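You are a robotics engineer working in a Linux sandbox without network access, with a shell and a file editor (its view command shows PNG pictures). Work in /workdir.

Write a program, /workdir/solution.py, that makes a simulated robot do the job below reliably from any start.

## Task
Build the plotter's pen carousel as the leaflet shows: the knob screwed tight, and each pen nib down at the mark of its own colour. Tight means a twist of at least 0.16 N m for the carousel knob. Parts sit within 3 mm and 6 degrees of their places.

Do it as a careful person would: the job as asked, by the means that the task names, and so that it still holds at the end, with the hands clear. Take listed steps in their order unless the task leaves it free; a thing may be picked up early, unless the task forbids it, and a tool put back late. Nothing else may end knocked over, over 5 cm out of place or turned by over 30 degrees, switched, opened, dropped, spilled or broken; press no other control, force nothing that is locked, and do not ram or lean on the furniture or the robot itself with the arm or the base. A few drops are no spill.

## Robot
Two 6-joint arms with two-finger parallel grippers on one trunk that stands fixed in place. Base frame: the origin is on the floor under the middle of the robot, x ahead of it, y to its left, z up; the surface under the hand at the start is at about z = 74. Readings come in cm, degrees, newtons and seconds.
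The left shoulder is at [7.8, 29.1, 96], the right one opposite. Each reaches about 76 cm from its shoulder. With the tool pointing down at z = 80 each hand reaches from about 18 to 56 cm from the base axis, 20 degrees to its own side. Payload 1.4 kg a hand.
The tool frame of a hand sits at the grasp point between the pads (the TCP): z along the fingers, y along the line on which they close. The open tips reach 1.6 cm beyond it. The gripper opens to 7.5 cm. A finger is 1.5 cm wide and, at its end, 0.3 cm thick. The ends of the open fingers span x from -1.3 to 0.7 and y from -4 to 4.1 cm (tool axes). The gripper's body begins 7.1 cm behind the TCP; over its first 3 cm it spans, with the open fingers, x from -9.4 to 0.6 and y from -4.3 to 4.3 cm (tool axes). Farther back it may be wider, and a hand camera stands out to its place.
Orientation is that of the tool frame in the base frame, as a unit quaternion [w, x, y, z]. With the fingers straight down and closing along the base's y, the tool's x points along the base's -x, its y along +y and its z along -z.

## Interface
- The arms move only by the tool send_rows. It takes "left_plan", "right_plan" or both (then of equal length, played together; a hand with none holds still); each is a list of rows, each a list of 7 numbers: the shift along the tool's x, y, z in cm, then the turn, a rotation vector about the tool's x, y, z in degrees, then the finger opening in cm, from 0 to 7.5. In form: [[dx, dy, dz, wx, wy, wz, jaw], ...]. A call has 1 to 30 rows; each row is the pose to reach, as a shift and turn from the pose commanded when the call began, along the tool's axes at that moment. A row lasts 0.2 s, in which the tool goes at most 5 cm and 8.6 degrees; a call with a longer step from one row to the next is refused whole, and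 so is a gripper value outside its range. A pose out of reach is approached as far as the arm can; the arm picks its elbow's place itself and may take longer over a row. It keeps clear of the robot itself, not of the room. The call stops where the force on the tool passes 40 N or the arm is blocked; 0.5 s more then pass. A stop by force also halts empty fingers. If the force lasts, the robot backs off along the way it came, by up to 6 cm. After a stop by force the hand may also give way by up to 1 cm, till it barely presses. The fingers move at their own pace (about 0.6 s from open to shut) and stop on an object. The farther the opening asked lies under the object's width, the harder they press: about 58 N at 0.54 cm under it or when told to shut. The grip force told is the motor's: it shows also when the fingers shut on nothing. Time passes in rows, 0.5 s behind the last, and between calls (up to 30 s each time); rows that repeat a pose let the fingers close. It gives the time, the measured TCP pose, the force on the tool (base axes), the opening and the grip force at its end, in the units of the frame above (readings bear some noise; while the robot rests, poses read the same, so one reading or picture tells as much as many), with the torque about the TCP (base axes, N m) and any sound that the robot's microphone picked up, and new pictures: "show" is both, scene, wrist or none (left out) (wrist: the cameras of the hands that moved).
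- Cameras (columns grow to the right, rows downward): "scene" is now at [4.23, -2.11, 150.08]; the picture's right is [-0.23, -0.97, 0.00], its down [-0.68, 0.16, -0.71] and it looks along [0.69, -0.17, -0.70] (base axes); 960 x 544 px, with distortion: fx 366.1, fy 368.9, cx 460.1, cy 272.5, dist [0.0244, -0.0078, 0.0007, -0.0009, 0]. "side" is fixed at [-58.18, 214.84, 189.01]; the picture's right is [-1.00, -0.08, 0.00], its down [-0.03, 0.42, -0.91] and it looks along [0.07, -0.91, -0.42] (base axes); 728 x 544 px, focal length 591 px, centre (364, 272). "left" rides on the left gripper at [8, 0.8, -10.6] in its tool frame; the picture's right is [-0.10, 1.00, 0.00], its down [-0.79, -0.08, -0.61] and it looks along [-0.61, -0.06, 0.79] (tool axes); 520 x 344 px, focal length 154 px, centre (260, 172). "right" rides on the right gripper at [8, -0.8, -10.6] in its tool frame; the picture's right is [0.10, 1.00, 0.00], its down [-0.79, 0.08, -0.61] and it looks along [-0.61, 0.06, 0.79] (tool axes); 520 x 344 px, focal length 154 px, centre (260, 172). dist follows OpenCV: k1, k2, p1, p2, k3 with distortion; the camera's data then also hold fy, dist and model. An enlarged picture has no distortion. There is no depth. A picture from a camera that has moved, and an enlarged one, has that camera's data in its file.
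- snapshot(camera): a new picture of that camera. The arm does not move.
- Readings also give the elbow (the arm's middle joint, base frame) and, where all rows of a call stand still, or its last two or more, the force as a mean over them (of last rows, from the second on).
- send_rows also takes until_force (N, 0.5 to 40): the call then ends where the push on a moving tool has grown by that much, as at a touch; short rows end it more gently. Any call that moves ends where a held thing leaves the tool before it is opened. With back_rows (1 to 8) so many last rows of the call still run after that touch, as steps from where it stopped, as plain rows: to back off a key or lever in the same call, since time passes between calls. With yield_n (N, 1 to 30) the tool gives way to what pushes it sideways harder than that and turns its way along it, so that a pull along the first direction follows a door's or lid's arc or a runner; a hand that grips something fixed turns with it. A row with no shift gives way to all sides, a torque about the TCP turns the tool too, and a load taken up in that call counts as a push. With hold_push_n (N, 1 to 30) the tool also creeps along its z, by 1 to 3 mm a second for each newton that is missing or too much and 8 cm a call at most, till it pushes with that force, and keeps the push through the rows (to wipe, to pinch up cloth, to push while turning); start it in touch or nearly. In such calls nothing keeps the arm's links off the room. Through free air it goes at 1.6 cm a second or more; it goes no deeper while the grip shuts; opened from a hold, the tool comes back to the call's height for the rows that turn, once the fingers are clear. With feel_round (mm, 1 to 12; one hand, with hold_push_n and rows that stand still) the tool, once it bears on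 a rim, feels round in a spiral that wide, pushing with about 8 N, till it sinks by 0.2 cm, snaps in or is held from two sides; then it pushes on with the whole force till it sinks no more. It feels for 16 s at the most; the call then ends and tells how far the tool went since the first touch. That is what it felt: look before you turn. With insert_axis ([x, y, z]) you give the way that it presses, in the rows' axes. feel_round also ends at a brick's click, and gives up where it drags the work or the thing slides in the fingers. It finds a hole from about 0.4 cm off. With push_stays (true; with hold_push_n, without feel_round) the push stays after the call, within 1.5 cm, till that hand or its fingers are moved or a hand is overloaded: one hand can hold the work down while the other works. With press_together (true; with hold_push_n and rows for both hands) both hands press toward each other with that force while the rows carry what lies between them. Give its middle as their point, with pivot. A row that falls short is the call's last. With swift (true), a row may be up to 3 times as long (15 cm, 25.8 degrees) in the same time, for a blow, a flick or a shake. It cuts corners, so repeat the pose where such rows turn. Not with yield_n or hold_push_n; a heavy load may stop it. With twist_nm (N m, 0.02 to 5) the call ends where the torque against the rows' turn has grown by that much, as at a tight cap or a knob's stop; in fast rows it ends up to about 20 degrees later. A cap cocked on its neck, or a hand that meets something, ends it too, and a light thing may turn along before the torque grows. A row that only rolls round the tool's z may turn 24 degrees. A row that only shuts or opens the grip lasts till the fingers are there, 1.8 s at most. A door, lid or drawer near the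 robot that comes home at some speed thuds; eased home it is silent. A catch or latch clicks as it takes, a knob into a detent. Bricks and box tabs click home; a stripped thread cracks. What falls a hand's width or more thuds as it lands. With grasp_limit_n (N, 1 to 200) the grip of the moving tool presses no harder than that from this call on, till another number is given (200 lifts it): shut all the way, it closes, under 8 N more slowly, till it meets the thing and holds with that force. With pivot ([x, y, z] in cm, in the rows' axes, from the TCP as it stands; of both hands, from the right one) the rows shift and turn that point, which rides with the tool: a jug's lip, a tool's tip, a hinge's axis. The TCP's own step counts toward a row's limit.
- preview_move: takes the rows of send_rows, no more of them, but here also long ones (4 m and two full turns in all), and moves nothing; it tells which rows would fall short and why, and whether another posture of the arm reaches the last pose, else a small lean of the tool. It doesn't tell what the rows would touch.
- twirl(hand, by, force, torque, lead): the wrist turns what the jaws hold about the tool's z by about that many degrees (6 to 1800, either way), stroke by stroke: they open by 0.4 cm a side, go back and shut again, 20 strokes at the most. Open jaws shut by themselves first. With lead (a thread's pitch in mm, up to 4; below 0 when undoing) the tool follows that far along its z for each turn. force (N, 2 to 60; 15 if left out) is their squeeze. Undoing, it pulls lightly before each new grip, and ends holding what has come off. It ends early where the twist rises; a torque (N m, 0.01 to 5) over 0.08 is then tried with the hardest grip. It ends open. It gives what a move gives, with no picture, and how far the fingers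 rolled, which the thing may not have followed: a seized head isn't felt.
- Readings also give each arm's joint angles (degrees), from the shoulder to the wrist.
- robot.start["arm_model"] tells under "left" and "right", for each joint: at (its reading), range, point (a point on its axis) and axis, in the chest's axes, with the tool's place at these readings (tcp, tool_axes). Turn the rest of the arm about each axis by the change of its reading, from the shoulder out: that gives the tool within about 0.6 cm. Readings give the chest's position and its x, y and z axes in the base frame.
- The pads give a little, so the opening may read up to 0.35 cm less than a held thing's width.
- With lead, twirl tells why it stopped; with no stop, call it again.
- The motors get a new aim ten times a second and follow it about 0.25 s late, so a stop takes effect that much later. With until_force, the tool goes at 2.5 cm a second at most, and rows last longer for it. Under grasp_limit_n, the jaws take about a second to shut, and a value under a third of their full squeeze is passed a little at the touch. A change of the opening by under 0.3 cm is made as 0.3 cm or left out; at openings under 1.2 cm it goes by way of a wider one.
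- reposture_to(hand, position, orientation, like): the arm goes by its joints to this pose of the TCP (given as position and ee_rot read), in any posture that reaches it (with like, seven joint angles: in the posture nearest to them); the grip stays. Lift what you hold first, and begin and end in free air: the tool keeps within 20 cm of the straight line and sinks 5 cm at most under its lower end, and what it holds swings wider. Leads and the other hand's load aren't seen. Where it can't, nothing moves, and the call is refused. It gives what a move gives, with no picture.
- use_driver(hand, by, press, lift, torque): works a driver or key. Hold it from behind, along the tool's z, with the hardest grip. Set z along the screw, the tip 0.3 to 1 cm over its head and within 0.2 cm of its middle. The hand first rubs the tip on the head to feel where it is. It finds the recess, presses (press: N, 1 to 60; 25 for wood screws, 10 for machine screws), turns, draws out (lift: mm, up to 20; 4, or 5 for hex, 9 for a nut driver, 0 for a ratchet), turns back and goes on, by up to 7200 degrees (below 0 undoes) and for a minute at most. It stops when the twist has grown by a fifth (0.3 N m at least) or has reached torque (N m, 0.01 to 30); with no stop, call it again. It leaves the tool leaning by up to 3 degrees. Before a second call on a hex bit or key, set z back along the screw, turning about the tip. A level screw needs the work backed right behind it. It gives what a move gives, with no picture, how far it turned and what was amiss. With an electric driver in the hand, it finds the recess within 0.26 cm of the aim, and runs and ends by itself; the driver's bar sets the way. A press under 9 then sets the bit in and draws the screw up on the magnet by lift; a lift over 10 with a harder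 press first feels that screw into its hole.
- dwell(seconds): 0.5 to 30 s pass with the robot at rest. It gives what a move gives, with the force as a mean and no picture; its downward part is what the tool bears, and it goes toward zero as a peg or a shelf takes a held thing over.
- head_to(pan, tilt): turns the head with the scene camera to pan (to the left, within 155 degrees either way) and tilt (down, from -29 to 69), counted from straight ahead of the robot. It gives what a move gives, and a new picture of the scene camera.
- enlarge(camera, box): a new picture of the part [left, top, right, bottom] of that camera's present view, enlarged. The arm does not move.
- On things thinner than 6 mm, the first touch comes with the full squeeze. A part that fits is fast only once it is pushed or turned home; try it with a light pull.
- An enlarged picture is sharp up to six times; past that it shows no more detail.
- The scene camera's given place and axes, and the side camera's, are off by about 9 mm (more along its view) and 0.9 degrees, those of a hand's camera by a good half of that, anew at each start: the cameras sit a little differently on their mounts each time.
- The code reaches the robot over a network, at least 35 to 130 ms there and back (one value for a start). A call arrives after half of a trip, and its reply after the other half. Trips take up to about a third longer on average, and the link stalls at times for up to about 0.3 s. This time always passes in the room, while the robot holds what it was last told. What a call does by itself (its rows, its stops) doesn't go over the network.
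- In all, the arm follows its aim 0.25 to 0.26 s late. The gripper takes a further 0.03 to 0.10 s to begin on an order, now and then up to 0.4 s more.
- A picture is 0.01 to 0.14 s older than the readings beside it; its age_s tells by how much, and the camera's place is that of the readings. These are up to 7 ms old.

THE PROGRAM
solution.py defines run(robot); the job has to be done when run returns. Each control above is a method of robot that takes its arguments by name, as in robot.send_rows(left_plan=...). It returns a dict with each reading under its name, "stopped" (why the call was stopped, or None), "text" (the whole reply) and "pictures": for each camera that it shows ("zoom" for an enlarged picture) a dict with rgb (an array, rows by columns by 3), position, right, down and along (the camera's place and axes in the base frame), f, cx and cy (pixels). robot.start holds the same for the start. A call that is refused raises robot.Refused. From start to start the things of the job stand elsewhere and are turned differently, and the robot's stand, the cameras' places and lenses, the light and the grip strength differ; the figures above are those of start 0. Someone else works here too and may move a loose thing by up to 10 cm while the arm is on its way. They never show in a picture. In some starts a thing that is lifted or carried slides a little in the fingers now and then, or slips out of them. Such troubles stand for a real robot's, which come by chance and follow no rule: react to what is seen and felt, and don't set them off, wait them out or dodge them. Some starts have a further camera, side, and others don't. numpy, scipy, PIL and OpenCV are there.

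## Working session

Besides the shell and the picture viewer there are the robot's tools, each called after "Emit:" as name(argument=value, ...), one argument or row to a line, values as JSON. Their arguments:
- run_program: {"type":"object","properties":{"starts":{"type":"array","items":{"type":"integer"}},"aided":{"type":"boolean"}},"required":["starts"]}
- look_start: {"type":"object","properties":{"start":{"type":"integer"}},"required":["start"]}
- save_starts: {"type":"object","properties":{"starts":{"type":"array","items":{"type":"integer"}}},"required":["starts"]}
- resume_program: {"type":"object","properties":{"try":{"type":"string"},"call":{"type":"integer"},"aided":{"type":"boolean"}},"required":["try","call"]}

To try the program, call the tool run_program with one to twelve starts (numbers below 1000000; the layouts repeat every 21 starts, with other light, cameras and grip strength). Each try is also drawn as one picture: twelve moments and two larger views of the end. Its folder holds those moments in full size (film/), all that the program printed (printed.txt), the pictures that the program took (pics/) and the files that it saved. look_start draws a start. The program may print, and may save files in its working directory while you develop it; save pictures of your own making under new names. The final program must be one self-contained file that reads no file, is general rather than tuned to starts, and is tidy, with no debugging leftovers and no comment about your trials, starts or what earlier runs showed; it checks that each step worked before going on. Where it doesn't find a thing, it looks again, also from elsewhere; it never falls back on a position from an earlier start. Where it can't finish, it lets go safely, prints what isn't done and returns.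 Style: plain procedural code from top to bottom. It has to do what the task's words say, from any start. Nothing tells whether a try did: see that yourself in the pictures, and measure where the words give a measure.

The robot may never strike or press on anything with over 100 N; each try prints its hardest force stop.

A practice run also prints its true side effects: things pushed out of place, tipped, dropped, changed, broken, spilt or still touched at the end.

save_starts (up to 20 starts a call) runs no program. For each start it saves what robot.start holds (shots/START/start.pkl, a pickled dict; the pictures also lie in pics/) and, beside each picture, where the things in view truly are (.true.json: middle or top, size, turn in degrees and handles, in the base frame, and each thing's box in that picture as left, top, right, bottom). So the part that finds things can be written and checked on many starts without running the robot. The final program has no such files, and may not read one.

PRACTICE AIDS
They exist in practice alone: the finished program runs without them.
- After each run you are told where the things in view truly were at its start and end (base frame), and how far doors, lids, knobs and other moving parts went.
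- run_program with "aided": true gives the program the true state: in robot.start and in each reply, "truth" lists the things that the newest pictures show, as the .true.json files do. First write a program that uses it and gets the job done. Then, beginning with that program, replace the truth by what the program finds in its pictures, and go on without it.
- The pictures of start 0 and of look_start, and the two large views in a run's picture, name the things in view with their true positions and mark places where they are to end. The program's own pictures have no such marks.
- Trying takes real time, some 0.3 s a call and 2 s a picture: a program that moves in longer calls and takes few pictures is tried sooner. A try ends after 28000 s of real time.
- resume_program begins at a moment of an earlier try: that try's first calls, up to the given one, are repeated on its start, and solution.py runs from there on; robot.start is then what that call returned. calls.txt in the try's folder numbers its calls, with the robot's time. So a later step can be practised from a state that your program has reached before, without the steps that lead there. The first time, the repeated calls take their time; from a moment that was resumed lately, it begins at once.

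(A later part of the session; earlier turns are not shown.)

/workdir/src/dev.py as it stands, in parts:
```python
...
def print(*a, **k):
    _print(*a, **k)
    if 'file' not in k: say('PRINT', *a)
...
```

Emit:
run_program(
  starts=[56,57,58,59,60,61,62,63,64,65,66,67],
  aided=false,
)

```text
start 56: the program ran to its end; ended at 968 s after 578 calls; force stops 0; side effects: none; picture: runs/025_start56/film.png
truly, at the start (base frame, cm): carousel base middle [51.8, -13.1, 77.6], turned -82.0 degrees; spacer tube middle [55.1, -33.9, 76.2], turned -74.0 degrees; guide disc middle [63.7, 24.0, 75.7], turned 142.0 degrees; black carousel pen middle [47.6, 15.4, 79.2], turned -93.0 degrees; red carousel pen middle [47.7, -37.0, 79.2], turned -85.0 degrees; orange carousel pen middle [48.5, -45.8, 79.2], turned -85.0 degrees; yellow carousel pen middle [48.0, 24.2, 79.2], turned -93.0 degrees; green carousel pen middle [47.4, 11.0, 79.2], turned -93.0 degrees; blue carousel pen middle [47.3, -32.6, 79.2], turned -85.0 degrees; purple carousel pen middle [47.8, 19.8, 79.2], turned -93.0 degrees; pink carousel pen middle [48.1, -41.4, 79.2], turned -85.0 degrees; carousel knob middle [58.6, -40.2, 76.0], turned 130.0 degrees; small yellow t-shirt middle [34.6, 50.8, 77.5], its own corners (two of the hem, then the upper outer ends) [[26.9, 50.1, 74.5], [34.1, 51.1, 74.5], [39.7, 40.7, 74.5], [29.2, 58.3, 74.5]], the middle of its top edge [43.1, 48.4, 74.9], 21% lying open; carousel knob board middle [54.3, -38.6, 76.6], turned -85.0 degrees; shirt tote middle [45.2, 49.5, 77.0], turned -90.0 degrees; small green t-shirt middle [55.6, 50.3, 77.6], its own corners (two of the hem, then the upper outer ends) [[53.8, 49.4, 76.5], [55.9, 48.8,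 74.5], [57.5, 56.3, 74.5], [58.0, 39.8, 75.2]], the middle of its top edge [61.8, 49.9, 74.5], 20% lying open
truly, at the end (base frame, cm): carousel base middle [34.9, -6.6, 77.6], turned -48.0 degrees; spacer tube middle [35.0, -6.6, 76.8], turned -29.0 degrees; guide disc middle [34.9, -6.6, 79.1], turned 132.0 degrees; black carousel pen middle [33.0, -10.5, 78.8], turned -116.0 degrees; red carousel pen middle [36.4, -10.7, 78.8], turned -56.0 degrees; orange carousel pen middle [38.9, -8.5, 78.8], turned -15.0 degrees; yellow carousel pen middle [39.1, -5.2, 78.8], turned -152.0 degrees; green carousel pen middle [36.8, -2.6, 78.8], turned -103.0 degrees; blue carousel pen middle [33.5, -2.5, 78.8], turned -67.0 degrees; purple carousel pen middle [31.0, -4.7, 78.8], turned -136.0 degrees; pink carousel pen middle [30.8, -8.0, 78.8], turned -29.0 degrees; carousel knob middle [34.9, -6.6, 81.2], turned 174.0 degrees; small yellow t-shirt middle [34.6, 50.8, 77.5], its own corners (two of the hem, then the upper outer ends) [[26.9, 50.1, 74.5], [34.1, 51.1, 74.5], [39.7, 40.7, 74.5], [29.2, 58.3, 74.5]], the middle of its top edge [43.1, 48.4, 74.9], 21% lying open; shirt tote middle [45.2, 49.5, 77.0], turned -90.0 degrees; small green t-shirt middle [55.6, 50.3, 77.6], its own corners (two of the hem, then the upper outer ends) [[53.8, 49.4, 76.5], [55.9, 48.8, 74.5], [57.5, 56.3, 74.5], [58.0, 39.8, 75.2]], the middle of its top edge [61.8, 49.9, 74.5], 20% lying open; carousel knob board middle [54.3, -38.6, 76.6], turned -85.0 degrees
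The carousel is built.

start 57: the program ran to its end; ended at 1063 s after 570 calls; force stops 0; side effects: none; picture: runs/025_start57/film.png
truly, at the start (base frame, cm): carousel base middle [52.5, -14.1, 77.6], turned -120.0 degrees; spacer tube middle [56.8, -40.8, 76.2], turned -24.0 degrees; guide disc middle [63.1, 19.7, 75.7], turned 158.0 degrees; black carousel pen middle [47.1, 10.7, 79.2], turned -93.0 degrees; red carousel pen middle [47.2, -40.0, 79.2], turned -91.0 degrees; orange carousel pen middle [47.1, -48.8, 79.2], turned -91.0 degrees; yellow carousel pen middle [47.5, 19.5, 79.2], turned -93.0 degrees; green carousel pen middle [46.9, 6.3, 79.2], turned -93.0 degrees; blue carousel pen middle [47.3, -35.6, 79.2], turned -91.0 degrees; purple carousel pen middle [47.3, 15.1, 79.2], turned -93.0 degrees; pink carousel pen middle [47.1, -44.4, 79.2], turned -91.0 degrees; carousel knob middle [54.0, -50.9, 76.0], turned -157.0 degrees; carousel disc board middle [53.6, 12.6, 76.6], turned -93.0 degrees; carousel knob board middle [53.6, -42.2, 76.6], turned -91.0 degrees; small yellow t-shirt middle [34.7, 45.8, 77.5], its own corners (two of the hem, then the upper outer ends) [[26.9, 45.1, 74.5], [34.1, 46.1, 74.5], [39.7, 35.7, 74.5], [29.3, 53.3, 74.5]], the middle of its top edge [43.2, 43.4, 74.9], 21% lying open; shirt tote middle [45.2, 44.5, 77.0], turned -90.0 degrees
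truly, at the end (base frame, cm): carousel base middle [35.4, -6.9, 77.6], turned -138.0 degrees; spacer tube middle [35.4, -6.9, 76.8], turned 70.0 degrees; guide disc middle [35.4, -6.9, 79.1], turned 131.0 degrees; black carousel pen middle [31.4, -4.9, 78.8], turned -139.0 degrees; red carousel pen middle [31.3, -8.3, 78.8], turned -38.0 degrees; orange carousel pen middle [33.4, -10.8, 78.8], turned -33.0 degrees; yellow carousel pen middle [36.8, -11.0, 78.8], turned -111.0 degrees; green carousel pen middle [39.3, -8.8, 78.8], turned -123.0 degrees; blue carousel pen middle [39.5, -5.5, 78.8], turned -33.0 degrees; purple carousel pen middle [37.3, -2.9, 78.8], turned -112.0 degrees; pink carousel pen middle [33.9, -2.8, 78.8], turned -57.0 degrees; carousel knob middle [35.4, -6.9, 81.2], turned -103.0 degrees; small yellow t-shirt middle [34.7, 45.8, 77.5], its own corners (two of the hem, then the upper outer ends) [[26.9, 45.1, 74.5], [34.1, 46.1, 74.5], [39.7, 35.7, 74.5], [29.3, 53.3, 74.5]], the middle of its top edge [43.2, 43.4, 74.9], 21% lying open; shirt tote middle [45.2, 44.5, 77.0], turned -90.0 degrees; carousel knob board middle [53.6, -42.3, 76.6], turned -91.0 degrees; small green t-shirt middle [55.6, 45.2, 77.6], its own corners (two of the hem, then the upper outer ends) [[53.8, 44.4, 76.5], [55.9, 43.8, 74.5], [57.5, 51.3, 74.5], [58.0, 34.8, 75.2]], the middle of its top edge [61.8, 44.9, 74.5], 20% lying open
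The carousel is built.

start 58: the program ran to its end; ended at 1205 s after 667 calls; force stops 0; side effects: none; picture: runs/025_start58/film.png
truly, at the start (base frame, cm): carousel base middle [57.1, -14.3, 77.6], turned -55.0 degrees; spacer tube middle [68.8, -38.1, 76.0], turned 159.0 degrees; guide disc middle [68.5, 24.3, 75.6], turned 175.0 degrees; black carousel pen middle [52.4, 17.5, 79.2], turned -81.0 degrees; red carousel pen middle [51.9, -37.3, 79.2], turned -80.0 degrees; orange carousel pen middle [53.3, -46.0, 79.2], turned -80.0 degrees; yellow carousel pen middle [51.0, 26.2, 79.2], turned -81.0 degrees; green carousel pen middle [53.1, 13.1, 79.2], turned -81.0 degrees; blue carousel pen middle [51.1, -33.0, 79.2], turned -80.0 degrees; purple carousel pen middle [51.7, 21.8, 79.2], turned -81.0 degrees; pink carousel pen middle [52.6, -41.6, 79.2], turned -80.0 degrees; carousel knob middle [65.8, -44.4, 76.0], turned -5.0 degrees; small yellow t-shirt middle [39.7, 50.8, 77.5], its own corners (two of the hem, then the upper outer ends) [[31.9, 50.1, 74.5], [39.1, 51.1, 74.5], [44.8, 40.7, 74.5], [34.3, 58.3, 74.5]], the middle of its top edge [48.2, 48.4, 74.9], 21% lying open; shirt tote middle [50.2, 49.5, 77.0], turned -90.0 degrees; carousel knob board middle [58.6, -38.4, 76.6], turned -80.0 degrees; small green t-shirt middle [60.6, 50.2, 77.6], its own corners (two of the hem, then the upper outer ends) [[58.8, 49.4, 76.5], [60.9, 48.8, 74.5], [62.5, 56.3, 74.5], [63.0, 39.8, 75.2]], the middle of its top edge [66.8, 49.9, 74.5], 20% lying open
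truly, at the end (base frame, cm): carousel base middle [35.0, -6.0, 77.6], turned -48.0 degrees; spacer tube middle [35.0, -5.9, 76.8], turned -130.0 degrees; guide disc middle [35.0, -6.0, 79.1], turned 132.0 degrees; black carousel pen middle [33.1, -9.9, 78.8], turned -109.0 degrees; red carousel pen middle [36.5, -10.1, 78.8], turned -64.0 degrees; orange carousel pen middle [39.0, -7.9, 78.8], turned -21.0 degrees; yellow carousel pen middle [39.1, -4.4, 78.8], turned -152.0 degrees; green carousel pen middle [36.9, -2.0, 78.8], turned -95.0 degrees; blue carousel pen middle [33.6, -1.9, 78.8], turned -59.0 degrees; purple carousel pen middle [31.1, -4.1, 78.8], turned -124.0 degrees; pink carousel pen middle [30.9, -7.4, 78.8], turned -32.0 degrees; carousel knob middle [35.0, -6.0, 81.2], turned 23.0 degrees; small yellow t-shirt middle [39.7, 50.8, 77.5], its own corners (two of the hem, then the upper outer ends) [[31.9, 50.1, 74.5], [39.1, 51.1, 74.5], [44.8, 40.7, 74.5], [34.3, 58.3, 74.5]], the middle of its top edge [48.2, 48.4, 74.9], 21% lying open; shirt tote middle [50.2, 49.5, 77.0], turned -90.0 degrees; small green t-shirt middle [60.6, 50.2, 77.6], its own corners (two of the hem, then the upper outer ends) [[58.8, 49.4, 76.5], [60.9, 48.8, 74.5], [62.5, 56.3, 74.5], [63.0, 39.8, 75.2]], the middle of its top edge [66.8, 49.9, 74.5], 20% lying open; carousel knob board middle [58.5, -38.5, 76.6], turned -80.0 degrees
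base: the base is not where it was; looking again
black pen: the black pen is not where it was; looking again
black pen: the black pen is not where it was; looking again
The carousel is built.

start 59: the program ran to its end; ended at 1049 s after 604 calls; force stops 0; side effects: none; picture: runs/025_start59/film.png
truly, at the start (base frame, cm): carousel base middle [57.3, -10.6, 77.6], turned -101.0 degrees; spacer tube middle [59.5, -44.6, 76.2], turned -113.0 degrees; guide disc middle [59.9, 5.8, 75.7], turned -6.0 degrees; black carousel pen middle [51.8, 12.4, 79.2], turned -99.0 degrees; red carousel pen middle [50.6, -42.2, 79.2], turned -78.0 degrees; orange carousel pen middle [52.4, -50.8, 79.2], turned -78.0 degrees; yellow carousel pen middle [53.2, 21.1, 79.2], turned -99.0 degrees; green carousel pen middle [51.0, 8.1, 79.2], turned -99.0 degrees; blue carousel pen middle [49.7, -37.9, 79.2], turned -78.0 degrees; purple carousel pen middle [52.5, 16.8, 79.2], turned -99.0 degrees; pink carousel pen middle [51.5, -46.5, 79.2], turned -78.0 degrees; carousel knob middle [68.1, -50.1, 76.0], turned -48.0 degrees; carousel disc board middle [58.4, 13.6, 76.6], turned -99.0 degrees; small yellow t-shirt middle [39.6, 45.8, 77.5], its own corners (two of the hem, then the upper outer ends) [[31.9, 45.1, 74.5], [39.1, 46.1, 74.5], [44.7, 35.7, 74.5], [34.2, 53.3, 74.5]], the middle of its top edge [48.1, 43.4, 74.9], 21% lying open; carousel knob board middle [57.3, -43.1, 76.6], turned -78.0 degrees; shirt tote middle [50.2, 44.5, 77.0], turned -90.0 degrees
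truly, at the end (base frame, cm): carousel base middle [35.1, -7.1, 77.6], turned -48.0 degrees; spacer tube middle [35.1, -7.2, 76.8], turned -60.0 degrees; guide disc middle [35.1, -7.1, 79.1], turned -48.0 degrees; black carousel pen middle [33.2, -11.1, 78.8], turned -118.0 degrees; red carousel pen middle [36.6, -11.3, 78.8], turned -52.0 degrees; orange carousel pen middle [39.1, -9.0, 78.8], turned 12.0 degrees; yellow carousel pen middle [39.2, -5.7, 78.8], turned -156.0 degrees; green carousel pen middle [37.0, -3.2, 78.8], turned -97.0 degrees; blue carousel pen middle [33.6, -3.0, 78.8], turned -50.0 degrees; purple carousel pen middle [31.1, -5.3, 78.8], turned -142.0 degrees; pink carousel pen middle [31.0, -8.6, 78.8], turned -11.0 degrees; carousel knob middle [35.1, -7.1, 81.2], turned 37.0 degrees; small yellow t-shirt middle [39.6, 45.8, 77.5], its own corners (two of the hem, then the upper outer ends) [[31.9, 45.1, 74.5], [39.1, 46.1, 74.5], [44.7, 35.7, 74.5], [34.2, 53.3, 74.5]], the middle of its top edge [48.1, 43.4, 74.9], 21% lying open; shirt tote middle [50.2, 44.5, 77.0], turned -90.0 degrees; carousel knob board middle [57.3, -43.1, 76.6], turned -78.0 degrees
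The carousel is built.

start 60: the program ran to its end; ended at 953 s after 546 calls; force stops 0; side effects: none; picture: runs/025_start60/film.png
truly, at the start (base frame, cm): carousel base middle [56.9, -3.8, 77.6], turned -98.0 degrees; spacer tube middle [64.6, -25.5, 76.2], turned -117.0 degrees; guide disc middle [64.9, 19.5, 75.7], turned -62.0 degrees; black carousel pen middle [53.2, 22.4, 79.2], turned -88.0 degrees; red carousel pen middle [51.9, -32.6, 79.2], turned -88.0 degrees; orange carousel pen middle [52.2, -41.4, 79.2], turned -88.0 degrees; yellow carousel pen middle [52.9, 31.2, 79.2], turned -88.0 degrees; green carousel pen middle [53.3, 18.0, 79.2], turned -88.0 degrees; blue carousel pen middle [51.8, -28.2, 79.2], turned -88.0 degrees; purple carousel pen middle [53.0, 26.8, 79.2], turned -88.0 degrees; pink carousel pen middle [52.0, -37.0, 79.2], turned -88.0 degrees; carousel knob middle [59.4, -35.3, 76.0], turned -153.0 degrees; carousel disc board middle [59.5, 24.9, 76.6], turned -88.0 degrees; carousel knob board middle [58.4, -34.6, 76.6], turned -88.0 degrees; small yellow t-shirt middle [39.7, 55.8, 77.5], its own corners (two of the hem, then the upper outer ends) [[31.9, 55.1, 74.5], [39.1, 56.1, 74.5], [44.8, 45.7, 74.5], [34.3, 63.3, 74.5]], the middle of its top edge [48.2, 53.4, 74.9], 21% lying open; shirt tote middle [50.2, 54.5, 77.0], turned -90.0 degrees
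truly, at the end (base frame, cm): carousel base middle [34.9, -6.7, 77.6], turned -47.0 degrees; spacer tube middle [34.9, -6.6, 76.8], turned -63.0 degrees; guide disc middle [34.9, -6.7, 79.1], turned -47.0 degrees; black carousel pen middle [33.1, -10.6, 78.8], turned -113.0 degrees; red carousel pen middle [36.4, -10.8, 78.8], turned -64.0 degrees; orange carousel pen middle [38.9, -8.5, 78.8], turned -17.0 degrees; yellow carousel pen middle [39.0, -5.1, 78.8], turned -160.0 degrees; green carousel pen middle [36.7, -2.7, 78.8], turned -101.0 degrees; blue carousel pen middle [33.4, -2.6, 78.8], turned -66.0 degrees; purple carousel pen middle [30.9, -4.8, 78.8], turned -135.0 degrees; pink carousel pen middle [30.8, -8.2, 78.8], turned -39.0 degrees; carousel knob middle [34.9, -6.7, 81.2], turned -107.0 degrees; small yellow t-shirt middle [39.7, 55.8, 77.5], its own corners (two of the hem, then the upper outer ends) [[31.9, 55.1, 74.5], [39.1, 56.1, 74.5], [44.8, 45.7, 74.5], [34.3, 63.3, 74.5]], the middle of its top edge [48.2, 53.4, 74.9], 21% lying open; shirt tote middle [50.2, 54.5, 77.0], turned -90.0 degrees; small green t-shirt middle [60.6, 55.2, 77.6], its own corners (two of the hem, then the upper outer ends) [[58.8, 54.4, 76.5], [60.9, 53.8, 74.5], [62.5, 61.3, 74.5], [63.0, 44.8, 75.2]], the middle of its top edge [66.9, 54.9, 74.5], 20% lying open
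The carousel is built.

start 61: the program ran to its end; ended at 943 s after 545 calls; force stops 0; side effects: none; picture: runs/025_start61/film.png
truly, at the start (base frame, cm): carousel base middle [57.2, -9.3, 77.6], turned -105.0 degrees; spacer tube middle [61.9, -30.6, 76.2], turned -81.0 degrees; guide disc middle [62.0, 13.2, 75.7], turned 5.0 degrees; black carousel pen middle [52.0, 15.8, 79.2], turned -90.0 degrees; red carousel pen middle [52.8, -37.5, 79.2], turned -89.0 degrees; orange carousel pen middle [53.0, -46.3, 79.2], turned -89.0 degrees; yellow carousel pen middle [52.0, 24.6, 79.2], turned -90.0 degrees; green carousel pen middle [52.0, 11.4, 79.2], turned -90.0 degrees; blue carousel pen middle [52.7, -33.1, 79.2], turned -89.0 degrees; purple carousel pen middle [52.0, 20.2, 79.2], turned -90.0 degrees; pink carousel pen middle [52.9, -41.9, 79.2], turned -89.0 degrees; carousel knob middle [59.5, -47.0, 76.0], turned -4.0 degrees; carousel disc board middle [58.4, 18.0, 76.6], turned -90.0 degrees; small yellow t-shirt middle [39.7, 50.8, 77.5], its own corners (two of the hem, then the upper outer ends) [[31.9, 50.1, 74.5], [39.1, 51.1, 74.5], [44.8, 40.7, 74.5], [34.3, 58.3, 74.5]], the middle of its top edge [48.2, 48.4, 74.9], 21% lying open; shirt tote middle [50.2, 49.5, 77.0], turned -90.0 degrees; carousel knob board middle [59.3, -39.5, 76.6], turned -89.0 degrees
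truly, at the end (base frame, cm): carousel base middle [35.0, -6.5, 77.6], turned -47.0 degrees; spacer tube middle [35.0, -6.4, 76.8], turned -28.0 degrees; guide disc middle [35.0, -6.5, 79.1], turned -47.0 degrees; black carousel pen middle [33.2, -10.5, 78.8], turned -98.0 degrees; red carousel pen middle [36.5, -10.6, 78.8], turned -51.0 degrees; orange carousel pen middle [39.0, -8.4, 78.8], turned -28.0 degrees; yellow carousel pen middle [39.1, -5.0, 78.8], turned -155.0 degrees; green carousel pen middle [36.8, -2.5, 78.8], turned -93.0 degrees; blue carousel pen middle [33.5, -2.4, 78.8], turned -62.0 degrees; purple carousel pen middle [31.0, -4.7, 78.8], turned -130.0 degrees; pink carousel pen middle [30.9, -8.1, 78.8], turned -40.0 degrees; carousel knob middle [35.0, -6.5, 81.2], turned 58.0 degrees; small yellow t-shirt middle [39.7, 50.8, 77.5], its own corners (two of the hem, then the upper outer ends) [[31.9, 50.1, 74.5], [39.1, 51.1, 74.5], [44.8, 40.7, 74.5], [34.3, 58.3, 74.5]], the middle of its top edge [48.2, 48.4, 74.9], 21% lying open; shirt tote middle [50.2, 49.5, 77.0], turned -90.0 degrees; carousel knob board middle [59.2, -39.5, 76.6], turned -89.0 degrees
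The carousel is built.

start 62: the program ran to its end; ended at 1031 s after 579 calls; force stops 0; side effects: none; picture: runs/025_start62/film.png
truly, at the start (base frame, cm): carousel base middle [53.1, -27.5, 77.6], turned -96.0 degrees; spacer tube middle [54.8, -52.5, 76.2], turned -24.0 degrees; guide disc middle [63.1, 7.2, 75.7], turned 19.0 degrees; black carousel pen middle [48.6, 3.7, 79.2], turned -94.0 degrees; red carousel pen middle [47.5, -50.7, 79.2], turned -83.0 degrees; orange carousel pen middle [48.5, -59.4, 79.2], turned -83.0 degrees; yellow carousel pen middle [49.2, 12.5, 79.2], turned -94.0 degrees; green carousel pen middle [48.3, -0.7, 79.2], turned -94.0 degrees; blue carousel pen middle [47.0, -46.3, 79.2], turned -83.0 degrees; purple carousel pen middle [48.9, 8.1, 79.2], turned -94.0 degrees; pink carousel pen middle [48.0, -55.0, 79.2], turned -83.0 degrees; carousel knob middle [62.5, -55.4, 76.0], turned 90.0 degrees; carousel disc board middle [55.1, 5.4, 76.6], turned -94.0 degrees; small yellow t-shirt middle [34.7, 35.8, 77.5], its own corners (two of the hem, then the upper outer ends) [[26.9, 35.1, 74.5], [34.1, 36.1, 74.5], [39.7, 25.7, 74.5], [29.3, 43.3, 74.5]], the middle of its top edge [43.2, 33.4, 74.9], 21% lying open; shirt tote middle [45.2, 34.5, 77.0], turned -90.0 degrees; carousel knob board middle [54.1, -52.1, 76.6], turned -83.0 degrees
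truly, at the end (base frame, cm): carousel base middle [34.6, -5.6, 77.6], turned -48.0 degrees; spacer tube middle [34.6, -5.6, 76.8], turned 41.0 degrees; guide disc middle [34.6, -5.6, 79.1], turned 42.0 degrees; black carousel pen middle [32.7, -9.6, 78.8], turned -101.0 degrees; red carousel pen middle [36.1, -9.8, 78.8], turned -8.0 degrees; orange carousel pen middle [38.6, -7.5, 78.8], turned 24.0 degrees; yellow carousel pen middle [38.7, -4.2, 78.8], turned -141.0 degrees; green carousel pen middle [36.5, -1.7, 78.8], turned -108.0 degrees; blue carousel pen middle [33.2, -1.5, 78.8], turned -41.0 degrees; purple carousel pen middle [30.6, -3.8, 78.8], turned -107.0 degrees; pink carousel pen middle [30.5, -7.1, 78.8], turned -10.0 degrees; carousel knob middle [34.6, -5.6, 81.2], turned -171.0 degrees; small yellow t-shirt middle [34.7, 35.8, 77.5], its own corners (two of the hem, then the upper outer ends) [[26.9, 35.1, 74.5], [34.1, 36.1, 74.5], [39.7, 25.7, 74.5], [29.3, 43.3, 74.5]], the middle of its top edge [43.2, 33.4, 74.9], 21% lying open; carousel knob board middle [54.1, -52.1, 76.6], turned -83.0 degrees; shirt tote middle [45.2, 34.5, 77.0], turned -90.0 degrees; small green t-shirt middle [55.6, 35.2, 77.6], its own corners (two of the hem, then the upper outer ends) [[53.8, 34.4, 76.5], [55.9, 33.8, 74.5], [57.5, 41.3, 74.5], [58.0, 24.8, 75.2]], the middle of its top edge [61.8, 34.9, 74.5], 20% lying open
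The carousel is built.

start 63: the program ran to its end; ended at 1021 s after 576 calls; force stops 0; side effects: none; picture: runs/025_start63/film.png
truly, at the start (base frame, cm): carousel base middle [52.6, -13.4, 77.6], turned -123.0 degrees; spacer tube middle [59.0, -29.6, 76.2], turned -98.0 degrees; guide disc middle [61.3, 24.2, 75.7], turned 4.0 degrees; black carousel pen middle [46.7, 18.9, 79.2], turned -96.0 degrees; red carousel pen middle [48.2, -36.9, 79.2], turned -92.0 degrees; orange carousel pen middle [47.9, -45.7, 79.2], turned -92.0 degrees; yellow carousel pen middle [47.6, 27.7, 79.2], turned -96.0 degrees; green carousel pen middle [46.3, 14.5, 79.2], turned -96.0 degrees; blue carousel pen middle [48.4, -32.5, 79.2], turned -92.0 degrees; purple carousel pen middle [47.1, 23.3, 79.2], turned -96.0 degrees; pink carousel pen middle [48.0, -41.3, 79.2], turned -92.0 degrees; carousel knob middle [61.6, -49.2, 76.0], turned 26.0 degrees; carousel disc board middle [53.3, 20.5, 76.6], turned -96.0 degrees; carousel knob board middle [54.5, -39.3, 76.6], turned -92.0 degrees; small yellow t-shirt middle [34.6, 50.8, 77.5], its own corners (two of the hem, then the upper outer ends) [[26.9, 50.1, 74.5], [34.1, 51.1, 74.5], [39.7, 40.7, 74.5], [29.2, 58.3, 74.5]], the middle of its top edge [43.1, 48.4, 74.9], 21% lying open; shirt tote middle [45.2, 49.5, 77.0], turned -90.0 degrees
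truly, at the end (base frame, cm): carousel base middle [35.1, -5.4, 77.6], turned -147.0 degrees; spacer tube middle [35.1, -5.4, 76.8], turned -47.0 degrees; guide disc middle [35.1, -5.4, 79.1], turned -57.0 degrees; black carousel pen middle [31.5, -2.9, 78.8], turned -106.0 degrees; red carousel pen middle [30.8, -6.2, 78.8], turned -47.0 degrees; orange carousel pen middle [32.5, -9.0, 78.8], turned -48.0 degrees; yellow carousel pen middle [35.9, -9.7, 78.8], turned -138.0 degrees; green carousel pen middle [38.7, -7.9, 78.8], turned -142.0 degrees; blue carousel pen middle [39.4, -4.6, 78.8], turned -49.0 degrees; purple carousel pen middle [37.6, -1.8, 78.8], turned -127.0 degrees; pink carousel pen middle [34.3, -1.1, 78.8], turned -7.0 degrees; carousel knob middle [35.1, -5.4, 81.2], turned 56.0 degrees; small yellow t-shirt middle [34.6, 50.8, 77.5], its own corners (two of the hem, then the upper outer ends) [[26.9, 50.1, 74.5], [34.1, 51.1, 74.5], [39.7, 40.7, 74.5], [29.2, 58.3, 74.5]], the middle of its top edge [43.1, 48.4, 74.9], 21% lying open; shirt tote middle [45.2, 49.5, 77.0], turned -90.0 degrees; small green t-shirt middle [55.6, 50.3, 77.6], its own corners (two of the hem, then the upper outer ends) [[53.8, 49.4, 76.5], [55.9, 48.8, 74.5], [57.5, 56.3, 74.5], [58.0, 39.8, 75.2]], the middle of its top edge [61.8, 49.9, 74.5], 20% lying open; carousel knob board middle [54.5, -39.3, 76.6], turned -92.0 degrees
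base: the base is not where it was; looking again
The carousel is built.

start 64: the program ran to its end; ended at 926 s after 538 calls; force stops 0; side effects: none; picture: runs/025_start64/film.png
truly, at the start (base frame, cm): carousel base middle [53.1, -7.5, 77.6], turned -102.0 degrees; spacer tube middle [63.8, -33.6, 76.2], turned 115.0 degrees; guide disc middle [59.4, 25.0, 75.7], turned 107.0 degrees; black carousel pen middle [48.1, 16.8, 79.2], turned -94.0 degrees; red carousel pen middle [48.3, -34.8, 79.2], turned -85.0 degrees; orange carousel pen middle [49.0, -43.6, 79.2], turned -85.0 degrees; yellow carousel pen middle [48.8, 25.6, 79.2], turned -94.0 degrees; green carousel pen middle [47.8, 12.4, 79.2], turned -94.0 degrees; blue carousel pen middle [47.9, -30.4, 79.2], turned -85.0 degrees; purple carousel pen middle [48.4, 21.2, 79.2], turned -94.0 degrees; pink carousel pen middle [48.6, -39.2, 79.2], turned -85.0 degrees; carousel knob middle [55.3, -50.0, 75.2], turned 55.0 degrees; carousel knob board middle [54.8, -36.4, 76.6], turned -85.0 degrees; carousel disc board middle [54.6, 18.5, 76.6], turned -94.0 degrees; small yellow t-shirt middle [34.7, 50.8, 77.5], its own corners (two of the hem, then the upper outer ends) [[26.9, 50.1, 74.5], [34.1, 51.1, 74.5], [39.8, 40.7, 74.5], [29.3, 58.3, 74.5]], the middle of its top edge [43.2, 48.4, 74.9], 21% lying open; shirt tote middle [45.2, 49.5, 77.0], turned -90.0 degrees
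truly, at the end (base frame, cm): carousel base middle [35.1, -6.8, 77.6], turned -48.0 degrees; spacer tube middle [35.1, -6.7, 76.8], turned -178.0 degrees; guide disc middle [35.1, -6.8, 79.1], turned 42.0 degrees; black carousel pen middle [33.2, -10.7, 78.8], turned -94.0 degrees; red carousel pen middle [36.6, -10.9, 78.8], turned -51.0 degrees; orange carousel pen middle [39.0, -8.6, 78.8], turned -79.0 degrees; yellow carousel pen middle [39.2, -5.3, 78.8], turned -154.0 degrees; green carousel pen middle [36.9, -2.8, 78.8], turned -104.0 degrees; blue carousel pen middle [33.6, -2.7, 78.8], turned -63.0 degrees; purple carousel pen middle [31.2, -4.9, 78.8], turned -133.0 degrees; pink carousel pen middle [31.0, -8.2, 78.8], turned -37.0 degrees; carousel knob middle [35.1, -6.8, 81.2], turned 132.0 degrees; small yellow t-shirt middle [34.7, 50.8, 77.5], its own corners (two of the hem, then the upper outer ends) [[26.9, 50.1, 74.5], [34.1, 51.1, 74.5], [39.8, 40.7, 74.5], [29.3, 58.3, 74.5]], the middle of its top edge [43.2, 48.4, 74.9], 21% lying open; shirt tote middle [45.2, 49.5, 77.0], turned -90.0 degrees; small green t-shirt middle [55.6, 50.2, 77.6], its own corners (two of the hem, then the upper outer ends) [[53.8, 49.4, 76.5], [55.9, 48.8, 74.5], [57.5, 56.3, 74.5], [58.0, 39.8, 75.2]], the middle of its top edge [61.8, 49.9, 74.5], 20% lying open; carousel knob board middle [54.8, -36.5, 76.6], turned -85.0 degrees
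The carousel is built.

start 65: the program ran to its end; ended at 1185 s after 697 calls; force stops 0; side effects: none; picture: runs/025_start65/film.png
truly, at the start (base frame, cm): carousel base middle [52.8, -8.9, 77.6], turned -93.0 degrees; spacer tube middle [62.4, -48.8, 76.0], turned -63.0 degrees; guide disc middle [60.6, 13.8, 75.7], turned -27.0 degrees; black carousel pen middle [46.1, 16.3, 79.2], turned -95.0 degrees; red carousel pen middle [48.5, -37.1, 79.2], turned -85.0 degrees; orange carousel pen middle [49.3, -45.8, 79.2], turned -85.0 degrees; yellow carousel pen middle [46.9, 25.0, 79.2], turned -95.0 degrees; green carousel pen middle [45.6, 11.9, 79.2], turned -95.0 degrees; blue carousel pen middle [48.1, -32.7, 79.2], turned -85.0 degrees; purple carousel pen middle [46.5, 20.6, 79.2], turned -95.0 degrees; pink carousel pen middle [48.9, -41.4, 79.2], turned -85.0 degrees; carousel knob middle [60.8, -42.2, 76.0], turned -27.0 degrees; carousel disc board middle [52.6, 17.8, 76.6], turned -95.0 degrees; carousel knob board middle [55.0, -38.7, 76.6], turned -85.0 degrees; small yellow t-shirt middle [34.7, 50.8, 77.5], its own corners (two of the hem, then the upper outer ends) [[26.9, 50.1, 74.5], [34.1, 51.1, 74.5], [39.8, 40.7, 74.5], [29.3, 58.3, 74.5]], the middle of its top edge [43.2, 48.4, 74.9], 21% lying open; shirt tote middle [45.2, 49.5, 77.0], turned -90.0 degrees
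truly, at the end (base frame, cm): carousel base middle [34.8, -6.1, 77.6], turned -47.0 degrees; spacer tube middle [34.8, -6.2, 76.8], turned -50.0 degrees; guide disc middle [34.8, -6.2, 79.1], turned -47.0 degrees; black carousel pen middle [32.9, -10.2, 78.8], turned -110.0 degrees; red carousel pen middle [36.3, -10.3, 78.8], turned -58.0 degrees; orange carousel pen middle [38.8, -8.0, 78.8], turned -26.0 degrees; yellow carousel pen middle [38.9, -4.6, 78.8], turned -160.0 degrees; green carousel pen middle [36.6, -2.2, 78.8], turned -100.0 degrees; blue carousel pen middle [33.3, -2.0, 78.8], turned -62.0 degrees; purple carousel pen middle [30.9, -4.3, 78.8], turned -131.0 degrees; pink carousel pen middle [30.7, -7.6, 78.8], turned -30.0 degrees; carousel knob middle [34.8, -6.1, 81.2], turned 66.0 degrees; small yellow t-shirt middle [34.7, 50.8, 77.5], its own corners (two of the hem, then the upper outer ends) [[26.9, 50.1, 74.5], [34.1, 51.1, 74.5], [39.8, 40.7, 74.5], [29.3, 58.3, 74.5]], the middle of its top edge [43.2, 48.4, 74.9], 21% lying open; shirt tote middle [45.2, 49.5, 77.0], turned -90.0 degrees; small green t-shirt middle [55.6, 50.2, 77.6], its own corners (two of the hem, then the upper outer ends) [[53.8, 49.4, 76.5], [55.9, 48.8, 74.5], [57.5, 56.3, 74.5], [58.0, 39.8, 75.2]], the middle of its top edge [61.8, 49.9, 74.5], 20% lying open; carousel knob board middle [55.0, -38.7, 76.6], turned -85.0 degrees
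tube: the right hand did not get there: stopped in row 21 (right hand): the held thing left the tool; the commanded pose is now the measured one; looking again
The carousel is built.

start 66: the program ran to its end; ended at 1155 s after 656 calls; force stops 0; side effects: none; picture: runs/025_start66/film.png
truly, at the start (base frame, cm): carousel base middle [52.8, -20.5, 77.6], turned -79.0 degrees; spacer tube middle [55.7, -38.9, 76.2], turned -16.0 degrees; guide disc middle [59.5, 4.0, 75.7], turned -56.0 degrees; black carousel pen middle [46.7, 5.7, 79.2], turned -82.0 degrees; red carousel pen middle [46.3, -44.9, 79.2], turned -91.0 degrees; orange carousel pen middle [46.1, -53.7, 79.2], turned -91.0 degrees; yellow carousel pen middle [45.5, 14.4, 79.2], turned -82.0 degrees; green carousel pen middle [47.3, 1.3, 79.2], turned -82.0 degrees; blue carousel pen middle [46.3, -40.5, 79.2], turned -91.0 degrees; purple carousel pen middle [46.1, 10.0, 79.2], turned -82.0 degrees; pink carousel pen middle [46.2, -49.3, 79.2], turned -91.0 degrees; carousel knob middle [63.3, -58.3, 75.4], turned 84.0 degrees; carousel knob board middle [52.6, -47.2, 76.6], turned -91.0 degrees; carousel disc board middle [52.7, 8.7, 76.6], turned -82.0 degrees; small yellow t-shirt middle [34.7, 40.8, 77.5], its own corners (two of the hem, then the upper outer ends) [[26.9, 40.1, 74.5], [34.1, 41.1, 74.5], [39.7, 30.7, 74.5], [29.3, 48.3, 74.5]], the middle of its top edge [43.2, 38.4, 74.9], 21% lying open; shirt tote middle [45.2, 39.5, 77.0], turned -90.0 degrees
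truly, at the end (base frame, cm): carousel base middle [34.8, -6.9, 77.6], turned -52.0 degrees; spacer tube middle [34.8, -6.8, 76.8], turned 42.0 degrees; guide disc middle [34.8, -6.9, 79.1], turned -52.0 degrees; black carousel pen middle [32.6, -10.7, 78.8], turned -69.0 degrees; red carousel pen middle [36.0, -11.1, 78.8], turned -53.0 degrees; orange carousel pen middle [38.6, -9.0, 78.8], turned 13.0 degrees; yellow carousel pen middle [39.1, -5.7, 78.8], turned -134.0 degrees; green carousel pen middle [36.9, -3.1, 78.8], turned -71.0 degrees; blue carousel pen middle [33.6, -2.7, 78.8], turned -58.0 degrees; purple carousel pen middle [31.0, -4.7, 78.8], turned -118.0 degrees; pink carousel pen middle [30.6, -8.0, 78.8], turned -38.0 degrees; carousel knob middle [34.8, -6.9, 81.2], turned -165.0 degrees; small yellow t-shirt middle [34.7, 40.8, 77.5], its own corners (two of the hem, then the upper outer ends) [[26.9, 40.1, 74.5], [34.1, 41.1, 74.5], [39.7, 30.7, 74.5], [29.3, 48.3, 74.5]], the middle of its top edge [43.2, 38.4, 74.9], 21% lying open; shirt tote middle [45.2, 39.5, 77.0], turned -90.0 degrees; carousel knob board middle [52.6, -47.1, 76.6], turned -91.0 degrees; small green t-shirt middle [55.6, 40.2, 77.6], its own corners (two of the hem, then the upper outer ends) [[53.8, 39.4, 76.5], [55.9, 38.8, 74.5], [57.5, 46.3, 74.5], [58.0, 29.8, 75.2]], the middle of its top edge [61.8, 39.9, 74.5], 20% lying open
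base: the right hand did not get there: stopped in row 4 (right hand): the held thing left the tool; the commanded pose is now the measured one; looking again
The carousel is built.

start 67: the program ran to its end; ended at 959 s after 560 calls; force stops 0; side effects: none; picture: runs/025_start67/film.png
truly, at the start (base frame, cm): carousel base middle [51.8, -14.7, 77.6], turned -87.0 degrees; spacer tube middle [56.1, -35.4, 76.2], turned -35.0 degrees; guide disc middle [56.6, 6.9, 75.7], turned -104.0 degrees; black carousel pen middle [47.5, 12.9, 79.2], turned -92.0 degrees; red carousel pen middle [46.9, -40.3, 79.2], turned -89.0 degrees; orange carousel pen middle [47.1, -49.1, 79.2], turned -89.0 degrees; yellow carousel pen middle [47.8, 21.7, 79.2], turned -92.0 degrees; green carousel pen middle [47.3, 8.5, 79.2], turned -92.0 degrees; blue carousel pen middle [46.9, -35.9, 79.2], turned -89.0 degrees; purple carousel pen middle [47.6, 17.3, 79.2], turned -92.0 degrees; pink carousel pen middle [47.0, -44.7, 79.2], turned -89.0 degrees; carousel knob middle [56.7, -48.7, 76.0], turned 115.0 degrees; carousel knob board middle [53.4, -42.4, 76.6], turned -89.0 degrees; carousel disc board middle [53.9, 14.9, 76.6], turned -92.0 degrees; small yellow t-shirt middle [34.7, 45.8, 77.5], its own corners (two of the hem, then the upper outer ends) [[26.9, 45.1, 74.5], [34.1, 46.1, 74.5], [39.7, 35.7, 74.5], [29.3, 53.3, 74.5]], the middle of its top edge [43.2, 43.4, 74.9], 21% lying open; shirt tote middle [45.2, 44.5, 77.0], turned -90.0 degrees
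truly, at the end (base frame, cm): carousel base middle [35.0, -7.0, 77.6], turned -47.0 degrees; spacer tube middle [35.0, -7.1, 76.8], turned 29.0 degrees; guide disc middle [35.1, -7.0, 79.1], turned -137.0 degrees; black carousel pen middle [33.3, -11.0, 78.8], turned -95.0 degrees; red carousel pen middle [36.6, -11.2, 78.8], turned -55.0 degrees; orange carousel pen middle [39.0, -8.8, 78.8], turned -6.0 degrees; yellow carousel pen middle [39.1, -5.5, 78.8], turned -151.0 degrees; green carousel pen middle [36.8, -3.0, 78.8], turned -90.0 degrees; blue carousel pen middle [33.5, -2.9, 78.8], turned -46.0 degrees; purple carousel pen middle [31.0, -5.2, 78.8], turned -134.0 degrees; pink carousel pen middle [31.0, -8.6, 78.8], turned -21.0 degrees; carousel knob middle [35.0, -7.0, 81.2], turned -150.0 degrees; small yellow t-shirt middle [34.7, 45.8, 77.5], its own corners (two of the hem, then the upper outer ends) [[26.9, 45.1, 74.5], [34.1, 46.1, 74.5], [39.7, 35.7, 74.5], [29.3, 53.3, 74.5]], the middle of its top edge [43.2, 43.4, 74.9], 21% lying open; shirt tote middle [45.2, 44.5, 77.0], turned -90.0 degrees; carousel knob board middle [53.4, -42.4, 76.6], turned -89.0 degrees; small green t-shirt middle [55.6, 45.2, 77.6], its own corners (two of the hem, then the upper outer ends) [[53.8, 44.4, 76.5], [55.9, 43.8, 74.5], [57.5, 51.3, 74.5], [58.0, 34.8, 75.2]], the middle of its top edge [61.8, 44.9, 74.5], 20% lying open
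The carousel is built.
```

```bash
cd /workdir && python3 - <<'E'
import numpy as np
D={56:((34.9,-6.6,-48),[(33.0,-10.5),(36.4,-10.7),(38.9,-8.5),(39.1,-5.2),(36.8,-2.6),(33.5,-2.5),(31.0,-4.7),(30.8,-8.0)]),
57:((35.4,-6.9,-138),[(31.4,-4.9),(31.3,-8.3),(33.4,-10.8),(36.8,-11.0),(39.3,-8.8),(39.5,-5.5),(37.3,-2.9),(33.9,-2.8)]),
58:((35.0,-6.0,-48),[(33.1,-9.9),(36.5,-10.1),(39.0,-7.9),(39.1,-4.4),(36.9,-2.0),(33.6,-1.9),(31.1,-4.1),(30.9,-7.4)]),
59:((35.1,-7.1,-48),[(33.2,-11.1),(36.6,-11.3),(39.1,-9.0),(39.2,-5.7),(37.0,-3.2),(33.6,-3.0),(31.1,-5.3),(31.0,-8.6)]),
60:((34.9,-6.7,-47),[(33.1,-10.6),(36.4,-10.8),(38.9,-8.5),(39.0,-5.1),(36.7,-2.7),(33.4,-2.6),(30.9,-4.8),(30.8,-8.2)]),
61:((35.0,-6.5,-47),[(33.2,-10.5),(36.5,-10.6),(39.0,-8.4),(39.1,-5.0),(36.8,-2.5),(33.5,-2.4),(31.0,-4.7),(30.9,-8.1)]),
62:((34.6,-5.6,-48),[(32.7,-9.6),(36.1,-9.8),(38.6,-7.5),(38.7,-4.2),(36.5,-1.7),(33.2,-1.5),(30.6,-3.8),(30.5,-7.1)]),
63:((35.1,-5.4,-147),[(31.5,-2.9),(30.8,-6.2),(32.5,-9.0),(35.9,-9.7),(38.7,-7.9),(39.4,-4.6),(37.6,-1.8),(34.3,-1.1)]),
64:((35.1,-6.8,-48),[(33.2,-10.7),(36.6,-10.9),(39.0,-8.6),(39.2,-5.3),(36.9,-2.8),(33.6,-2.7),(31.2,-4.9),(31.0,-8.2)]),
65:((34.8,-6.1,-47),[(32.9,-10.2),(36.3,-10.3),(38.8,-8.0),(38.9,-4.6),(36.6,-2.2),(33.3,-2.0),(30.9,-4.3),(30.7,-7.6)]),
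66:((34.8,-6.9,-52),[(32.6,-10.7),(36.0,-11.1),(38.6,-9.0),(39.1,-5.7),(36.9,-3.1),(33.6,-2.7),(31.0,-4.7),(30.6,-8.0)]),
67:((35.0,-7.0,-47),[(33.3,-11.0),(36.6,-11.2),(39.0,-8.8),(39.1,-5.5),(36.8,-3.0),(33.5,-2.9),(31.0,-5.2),(31.0,-8.6)])}
for s,((x,y,yaw),p) in D.items():
    a=np.radians(yaw-67.5+45*np.arange(8)); want=np.c_[x+4.4*np.cos(a),y+4.4*np.sin(a)]
    print(s,'worst pen miss %.1f mm'%(10*np.linalg.norm(want-p,axis=1).max()))
E
for s in 58 63 65 66; do echo == $s; grep -n head_to runs/025_start$s/calls.txt | tr '\n' ';'; echo; done; for s in 56 57 58 59 60 61 62 63 64 65 66 67; do echo -n "$s:$(grep -c twirl runs/025_start$s/calls.txt) "; done
```

```text
56 worst pen miss 0.9 mm
57 worst pen miss 1.3 mm
58 worst pen miss 1.4 mm
59 worst pen miss 1.0 mm
60 worst pen miss 1.1 mm
61 worst pen miss 0.8 mm
62 worst pen miss 1.0 mm
63 worst pen miss 1.1 mm
64 worst pen miss 1.2 mm
65 worst pen miss 1.2 mm
66 worst pen miss 0.9 mm
67 worst pen miss 1.3 mm
== 58
3:3 7.1 s head_to;31:31 73.9 s head_to;332:332 706.1 s head_to;342:342 731.3 s head_to;363:363 781.0 s head_to;373:373 806.7 s head_to;
== 63
3:3 7.3 s head_to;28:28 57.2 s head_to;
== 65
3:3 7.7 s head_to;64:64 123.9 s head_to;74:74 149.4 s head_to;89:89 178.9 s head_to;104:104 208.3 s head_to;
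== 66
3:3 8.7 s head_to;40:40 75.1 s head_to;
56:9 57:10 58:9 59:10 60:10 61:9 62:10 63:9 64:10 65:10 66:10 67:10 
```

View /workdir/runs/025_start58/film.png

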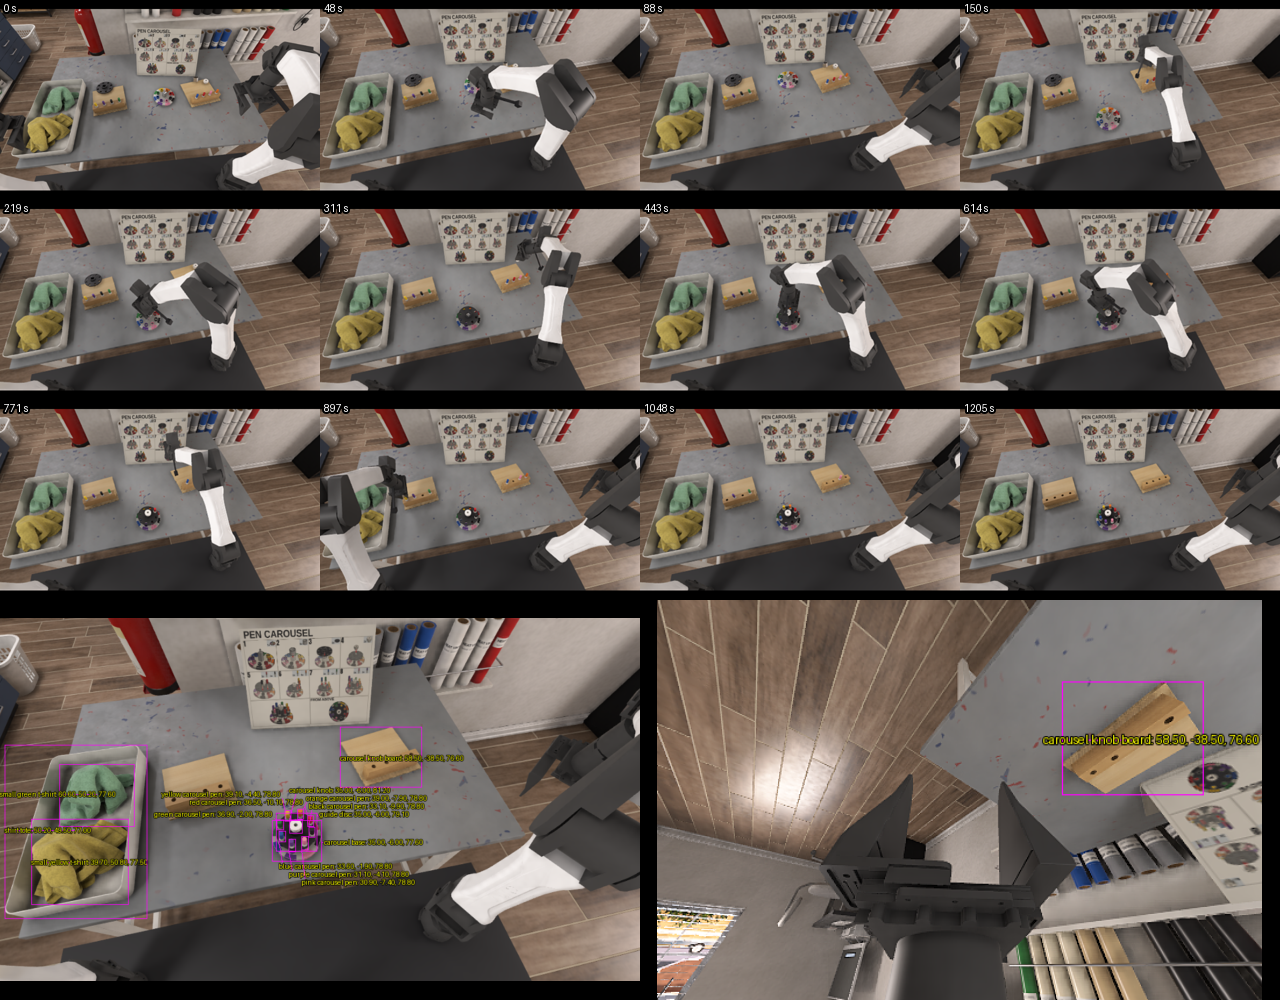

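```bash
cd /workdir && sed -n 318,385p runs/025_start58/calls.txt | awk '{printf "%s:%s:%s ",$1,$2,substr($4,1,4)}'; echo; python3 - <<'E'
from PIL import Image, ImageDraw
import glob,json,os
d='runs/025_start58/'
calls=[l.split() for l in open(d+'calls.txt') if l.strip() and l.split()[0].isdigit()]
pc=[c for c in calls if c[3] in('enlarge','head_to')]
fs=[f for f in sorted(glob.glob(d+'pics/*.png'),key=lambda f:int(os.path.basename(f).split('_')[0])) if not os.path.basename(f).startswith('000')]
print(len(pc),len(fs))
sel=[(c,f) for c,f in zip(pc,fs) if 322<=int(c[0])<=384 and c[3]=='enlarge']
print([(c[0],os.path.basename(f)) for c,f in sel])
W=Image.new('RGB',(1800,300*((len(sel)+3)//4)))
for k,(c,f) in enumerate(sel):
    i=Image.open(f).convert('RGB').resize((450,298)); ImageDraw.Draw(i).text((5,5),c[0]+' '+c[1],fill=(255,255,0)); W.paste(i,((k%4)*450,(k//4)*300))
W.save('pics/a.png')
E
```

```text
318:664.0:enla 319:668.0:send 320:672.4:send 321:677.2:send 322:677.3:enla 323:684.9:send 324:691.5:send 325:692.7:send 326:692.7:enla 327:694.5:send 328:695.7:send 329:697.3:send 330:703.9:send 331:705.0:send 332:706.1:head 333:706.1:enla 334:706.5:enla 335:713.5:send 336:713.5:enla 337:720.0:send 338:724.6:send 339:724.6:enla 340:725.4:enla 341:730.3:send 342:731.3:head 343:731.4:enla 344:731.5:enla 345:734.0:enla 346:736.5:enla 347:740.7:enla 348:742.6:enla 349:744.9:enla 350:749.3:enla 351:759.3:send 352:760.3:send 353:760.4:enla 354:760.7:enla 355:766.7:send 356:766.7:enla 357:766.9:enla 358:770.8:send 359:772.2:send 360:773.8:send 361:774.8:send 362:780.0:send 363:781.0:head 364:781.1:enla 365:781.5:enla 366:788.6:send 367:788.7:enla 368:795.1:send 369:799.8:send 370:799.8:enla 371:800.8:enla 372:805.6:send 373:806.7:head 374:806.8:enla 375:806.9:enla 376:810.3:enla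 377:812.8:enla 378:815.2:enla 379:817.8:enla 380:820.1:enla 381:823.9:enla 382:826.2:enla 383:837.6:send 384:837.6:enla 385:840.2:send 
290 290
[('322', '365_zoom.png'), ('326', '370_zoom.png'), ('333', '377_zoom.png'), ('334', '378_zoom.png'), ('336', '380_zoom.png'), ('339', '383_zoom.png'), ('340', '384_zoom.png'), ('343', '387_zoom.png'), ('344', '388_zoom.png'), ('345', '389_zoom.png'), ('346', '390_zoom.png'), ('347', '391_zoom.png'), ('348', '392_zoom.png'), ('349', '393_zoom.png'), ('350', '394_zoom.png'), ('353', '397_zoom.png'), ('354', '398_zoom.png'), ('356', '400_zoom.png'), ('357', '401_zoom.png'), ('364', '409_zoom.png'), ('365', '410_zoom.png'), ('367', '412_zoom.png'), ('370', '415_zoom.png'), ('371', '416_zoom.png'), ('374', '419_zoom.png'), ('375', '420_zoom.png'), ('376', '421_zoom.png'), ('377', '422_zoom.png'), ('378', '423_zoom.png'), ('379', '424_zoom.png'), ('380', '425_zoom.png'), ('381', '426_zoom.png'), ('382', '427_zoom.png'), ('384', '429_zoom.png')]
```

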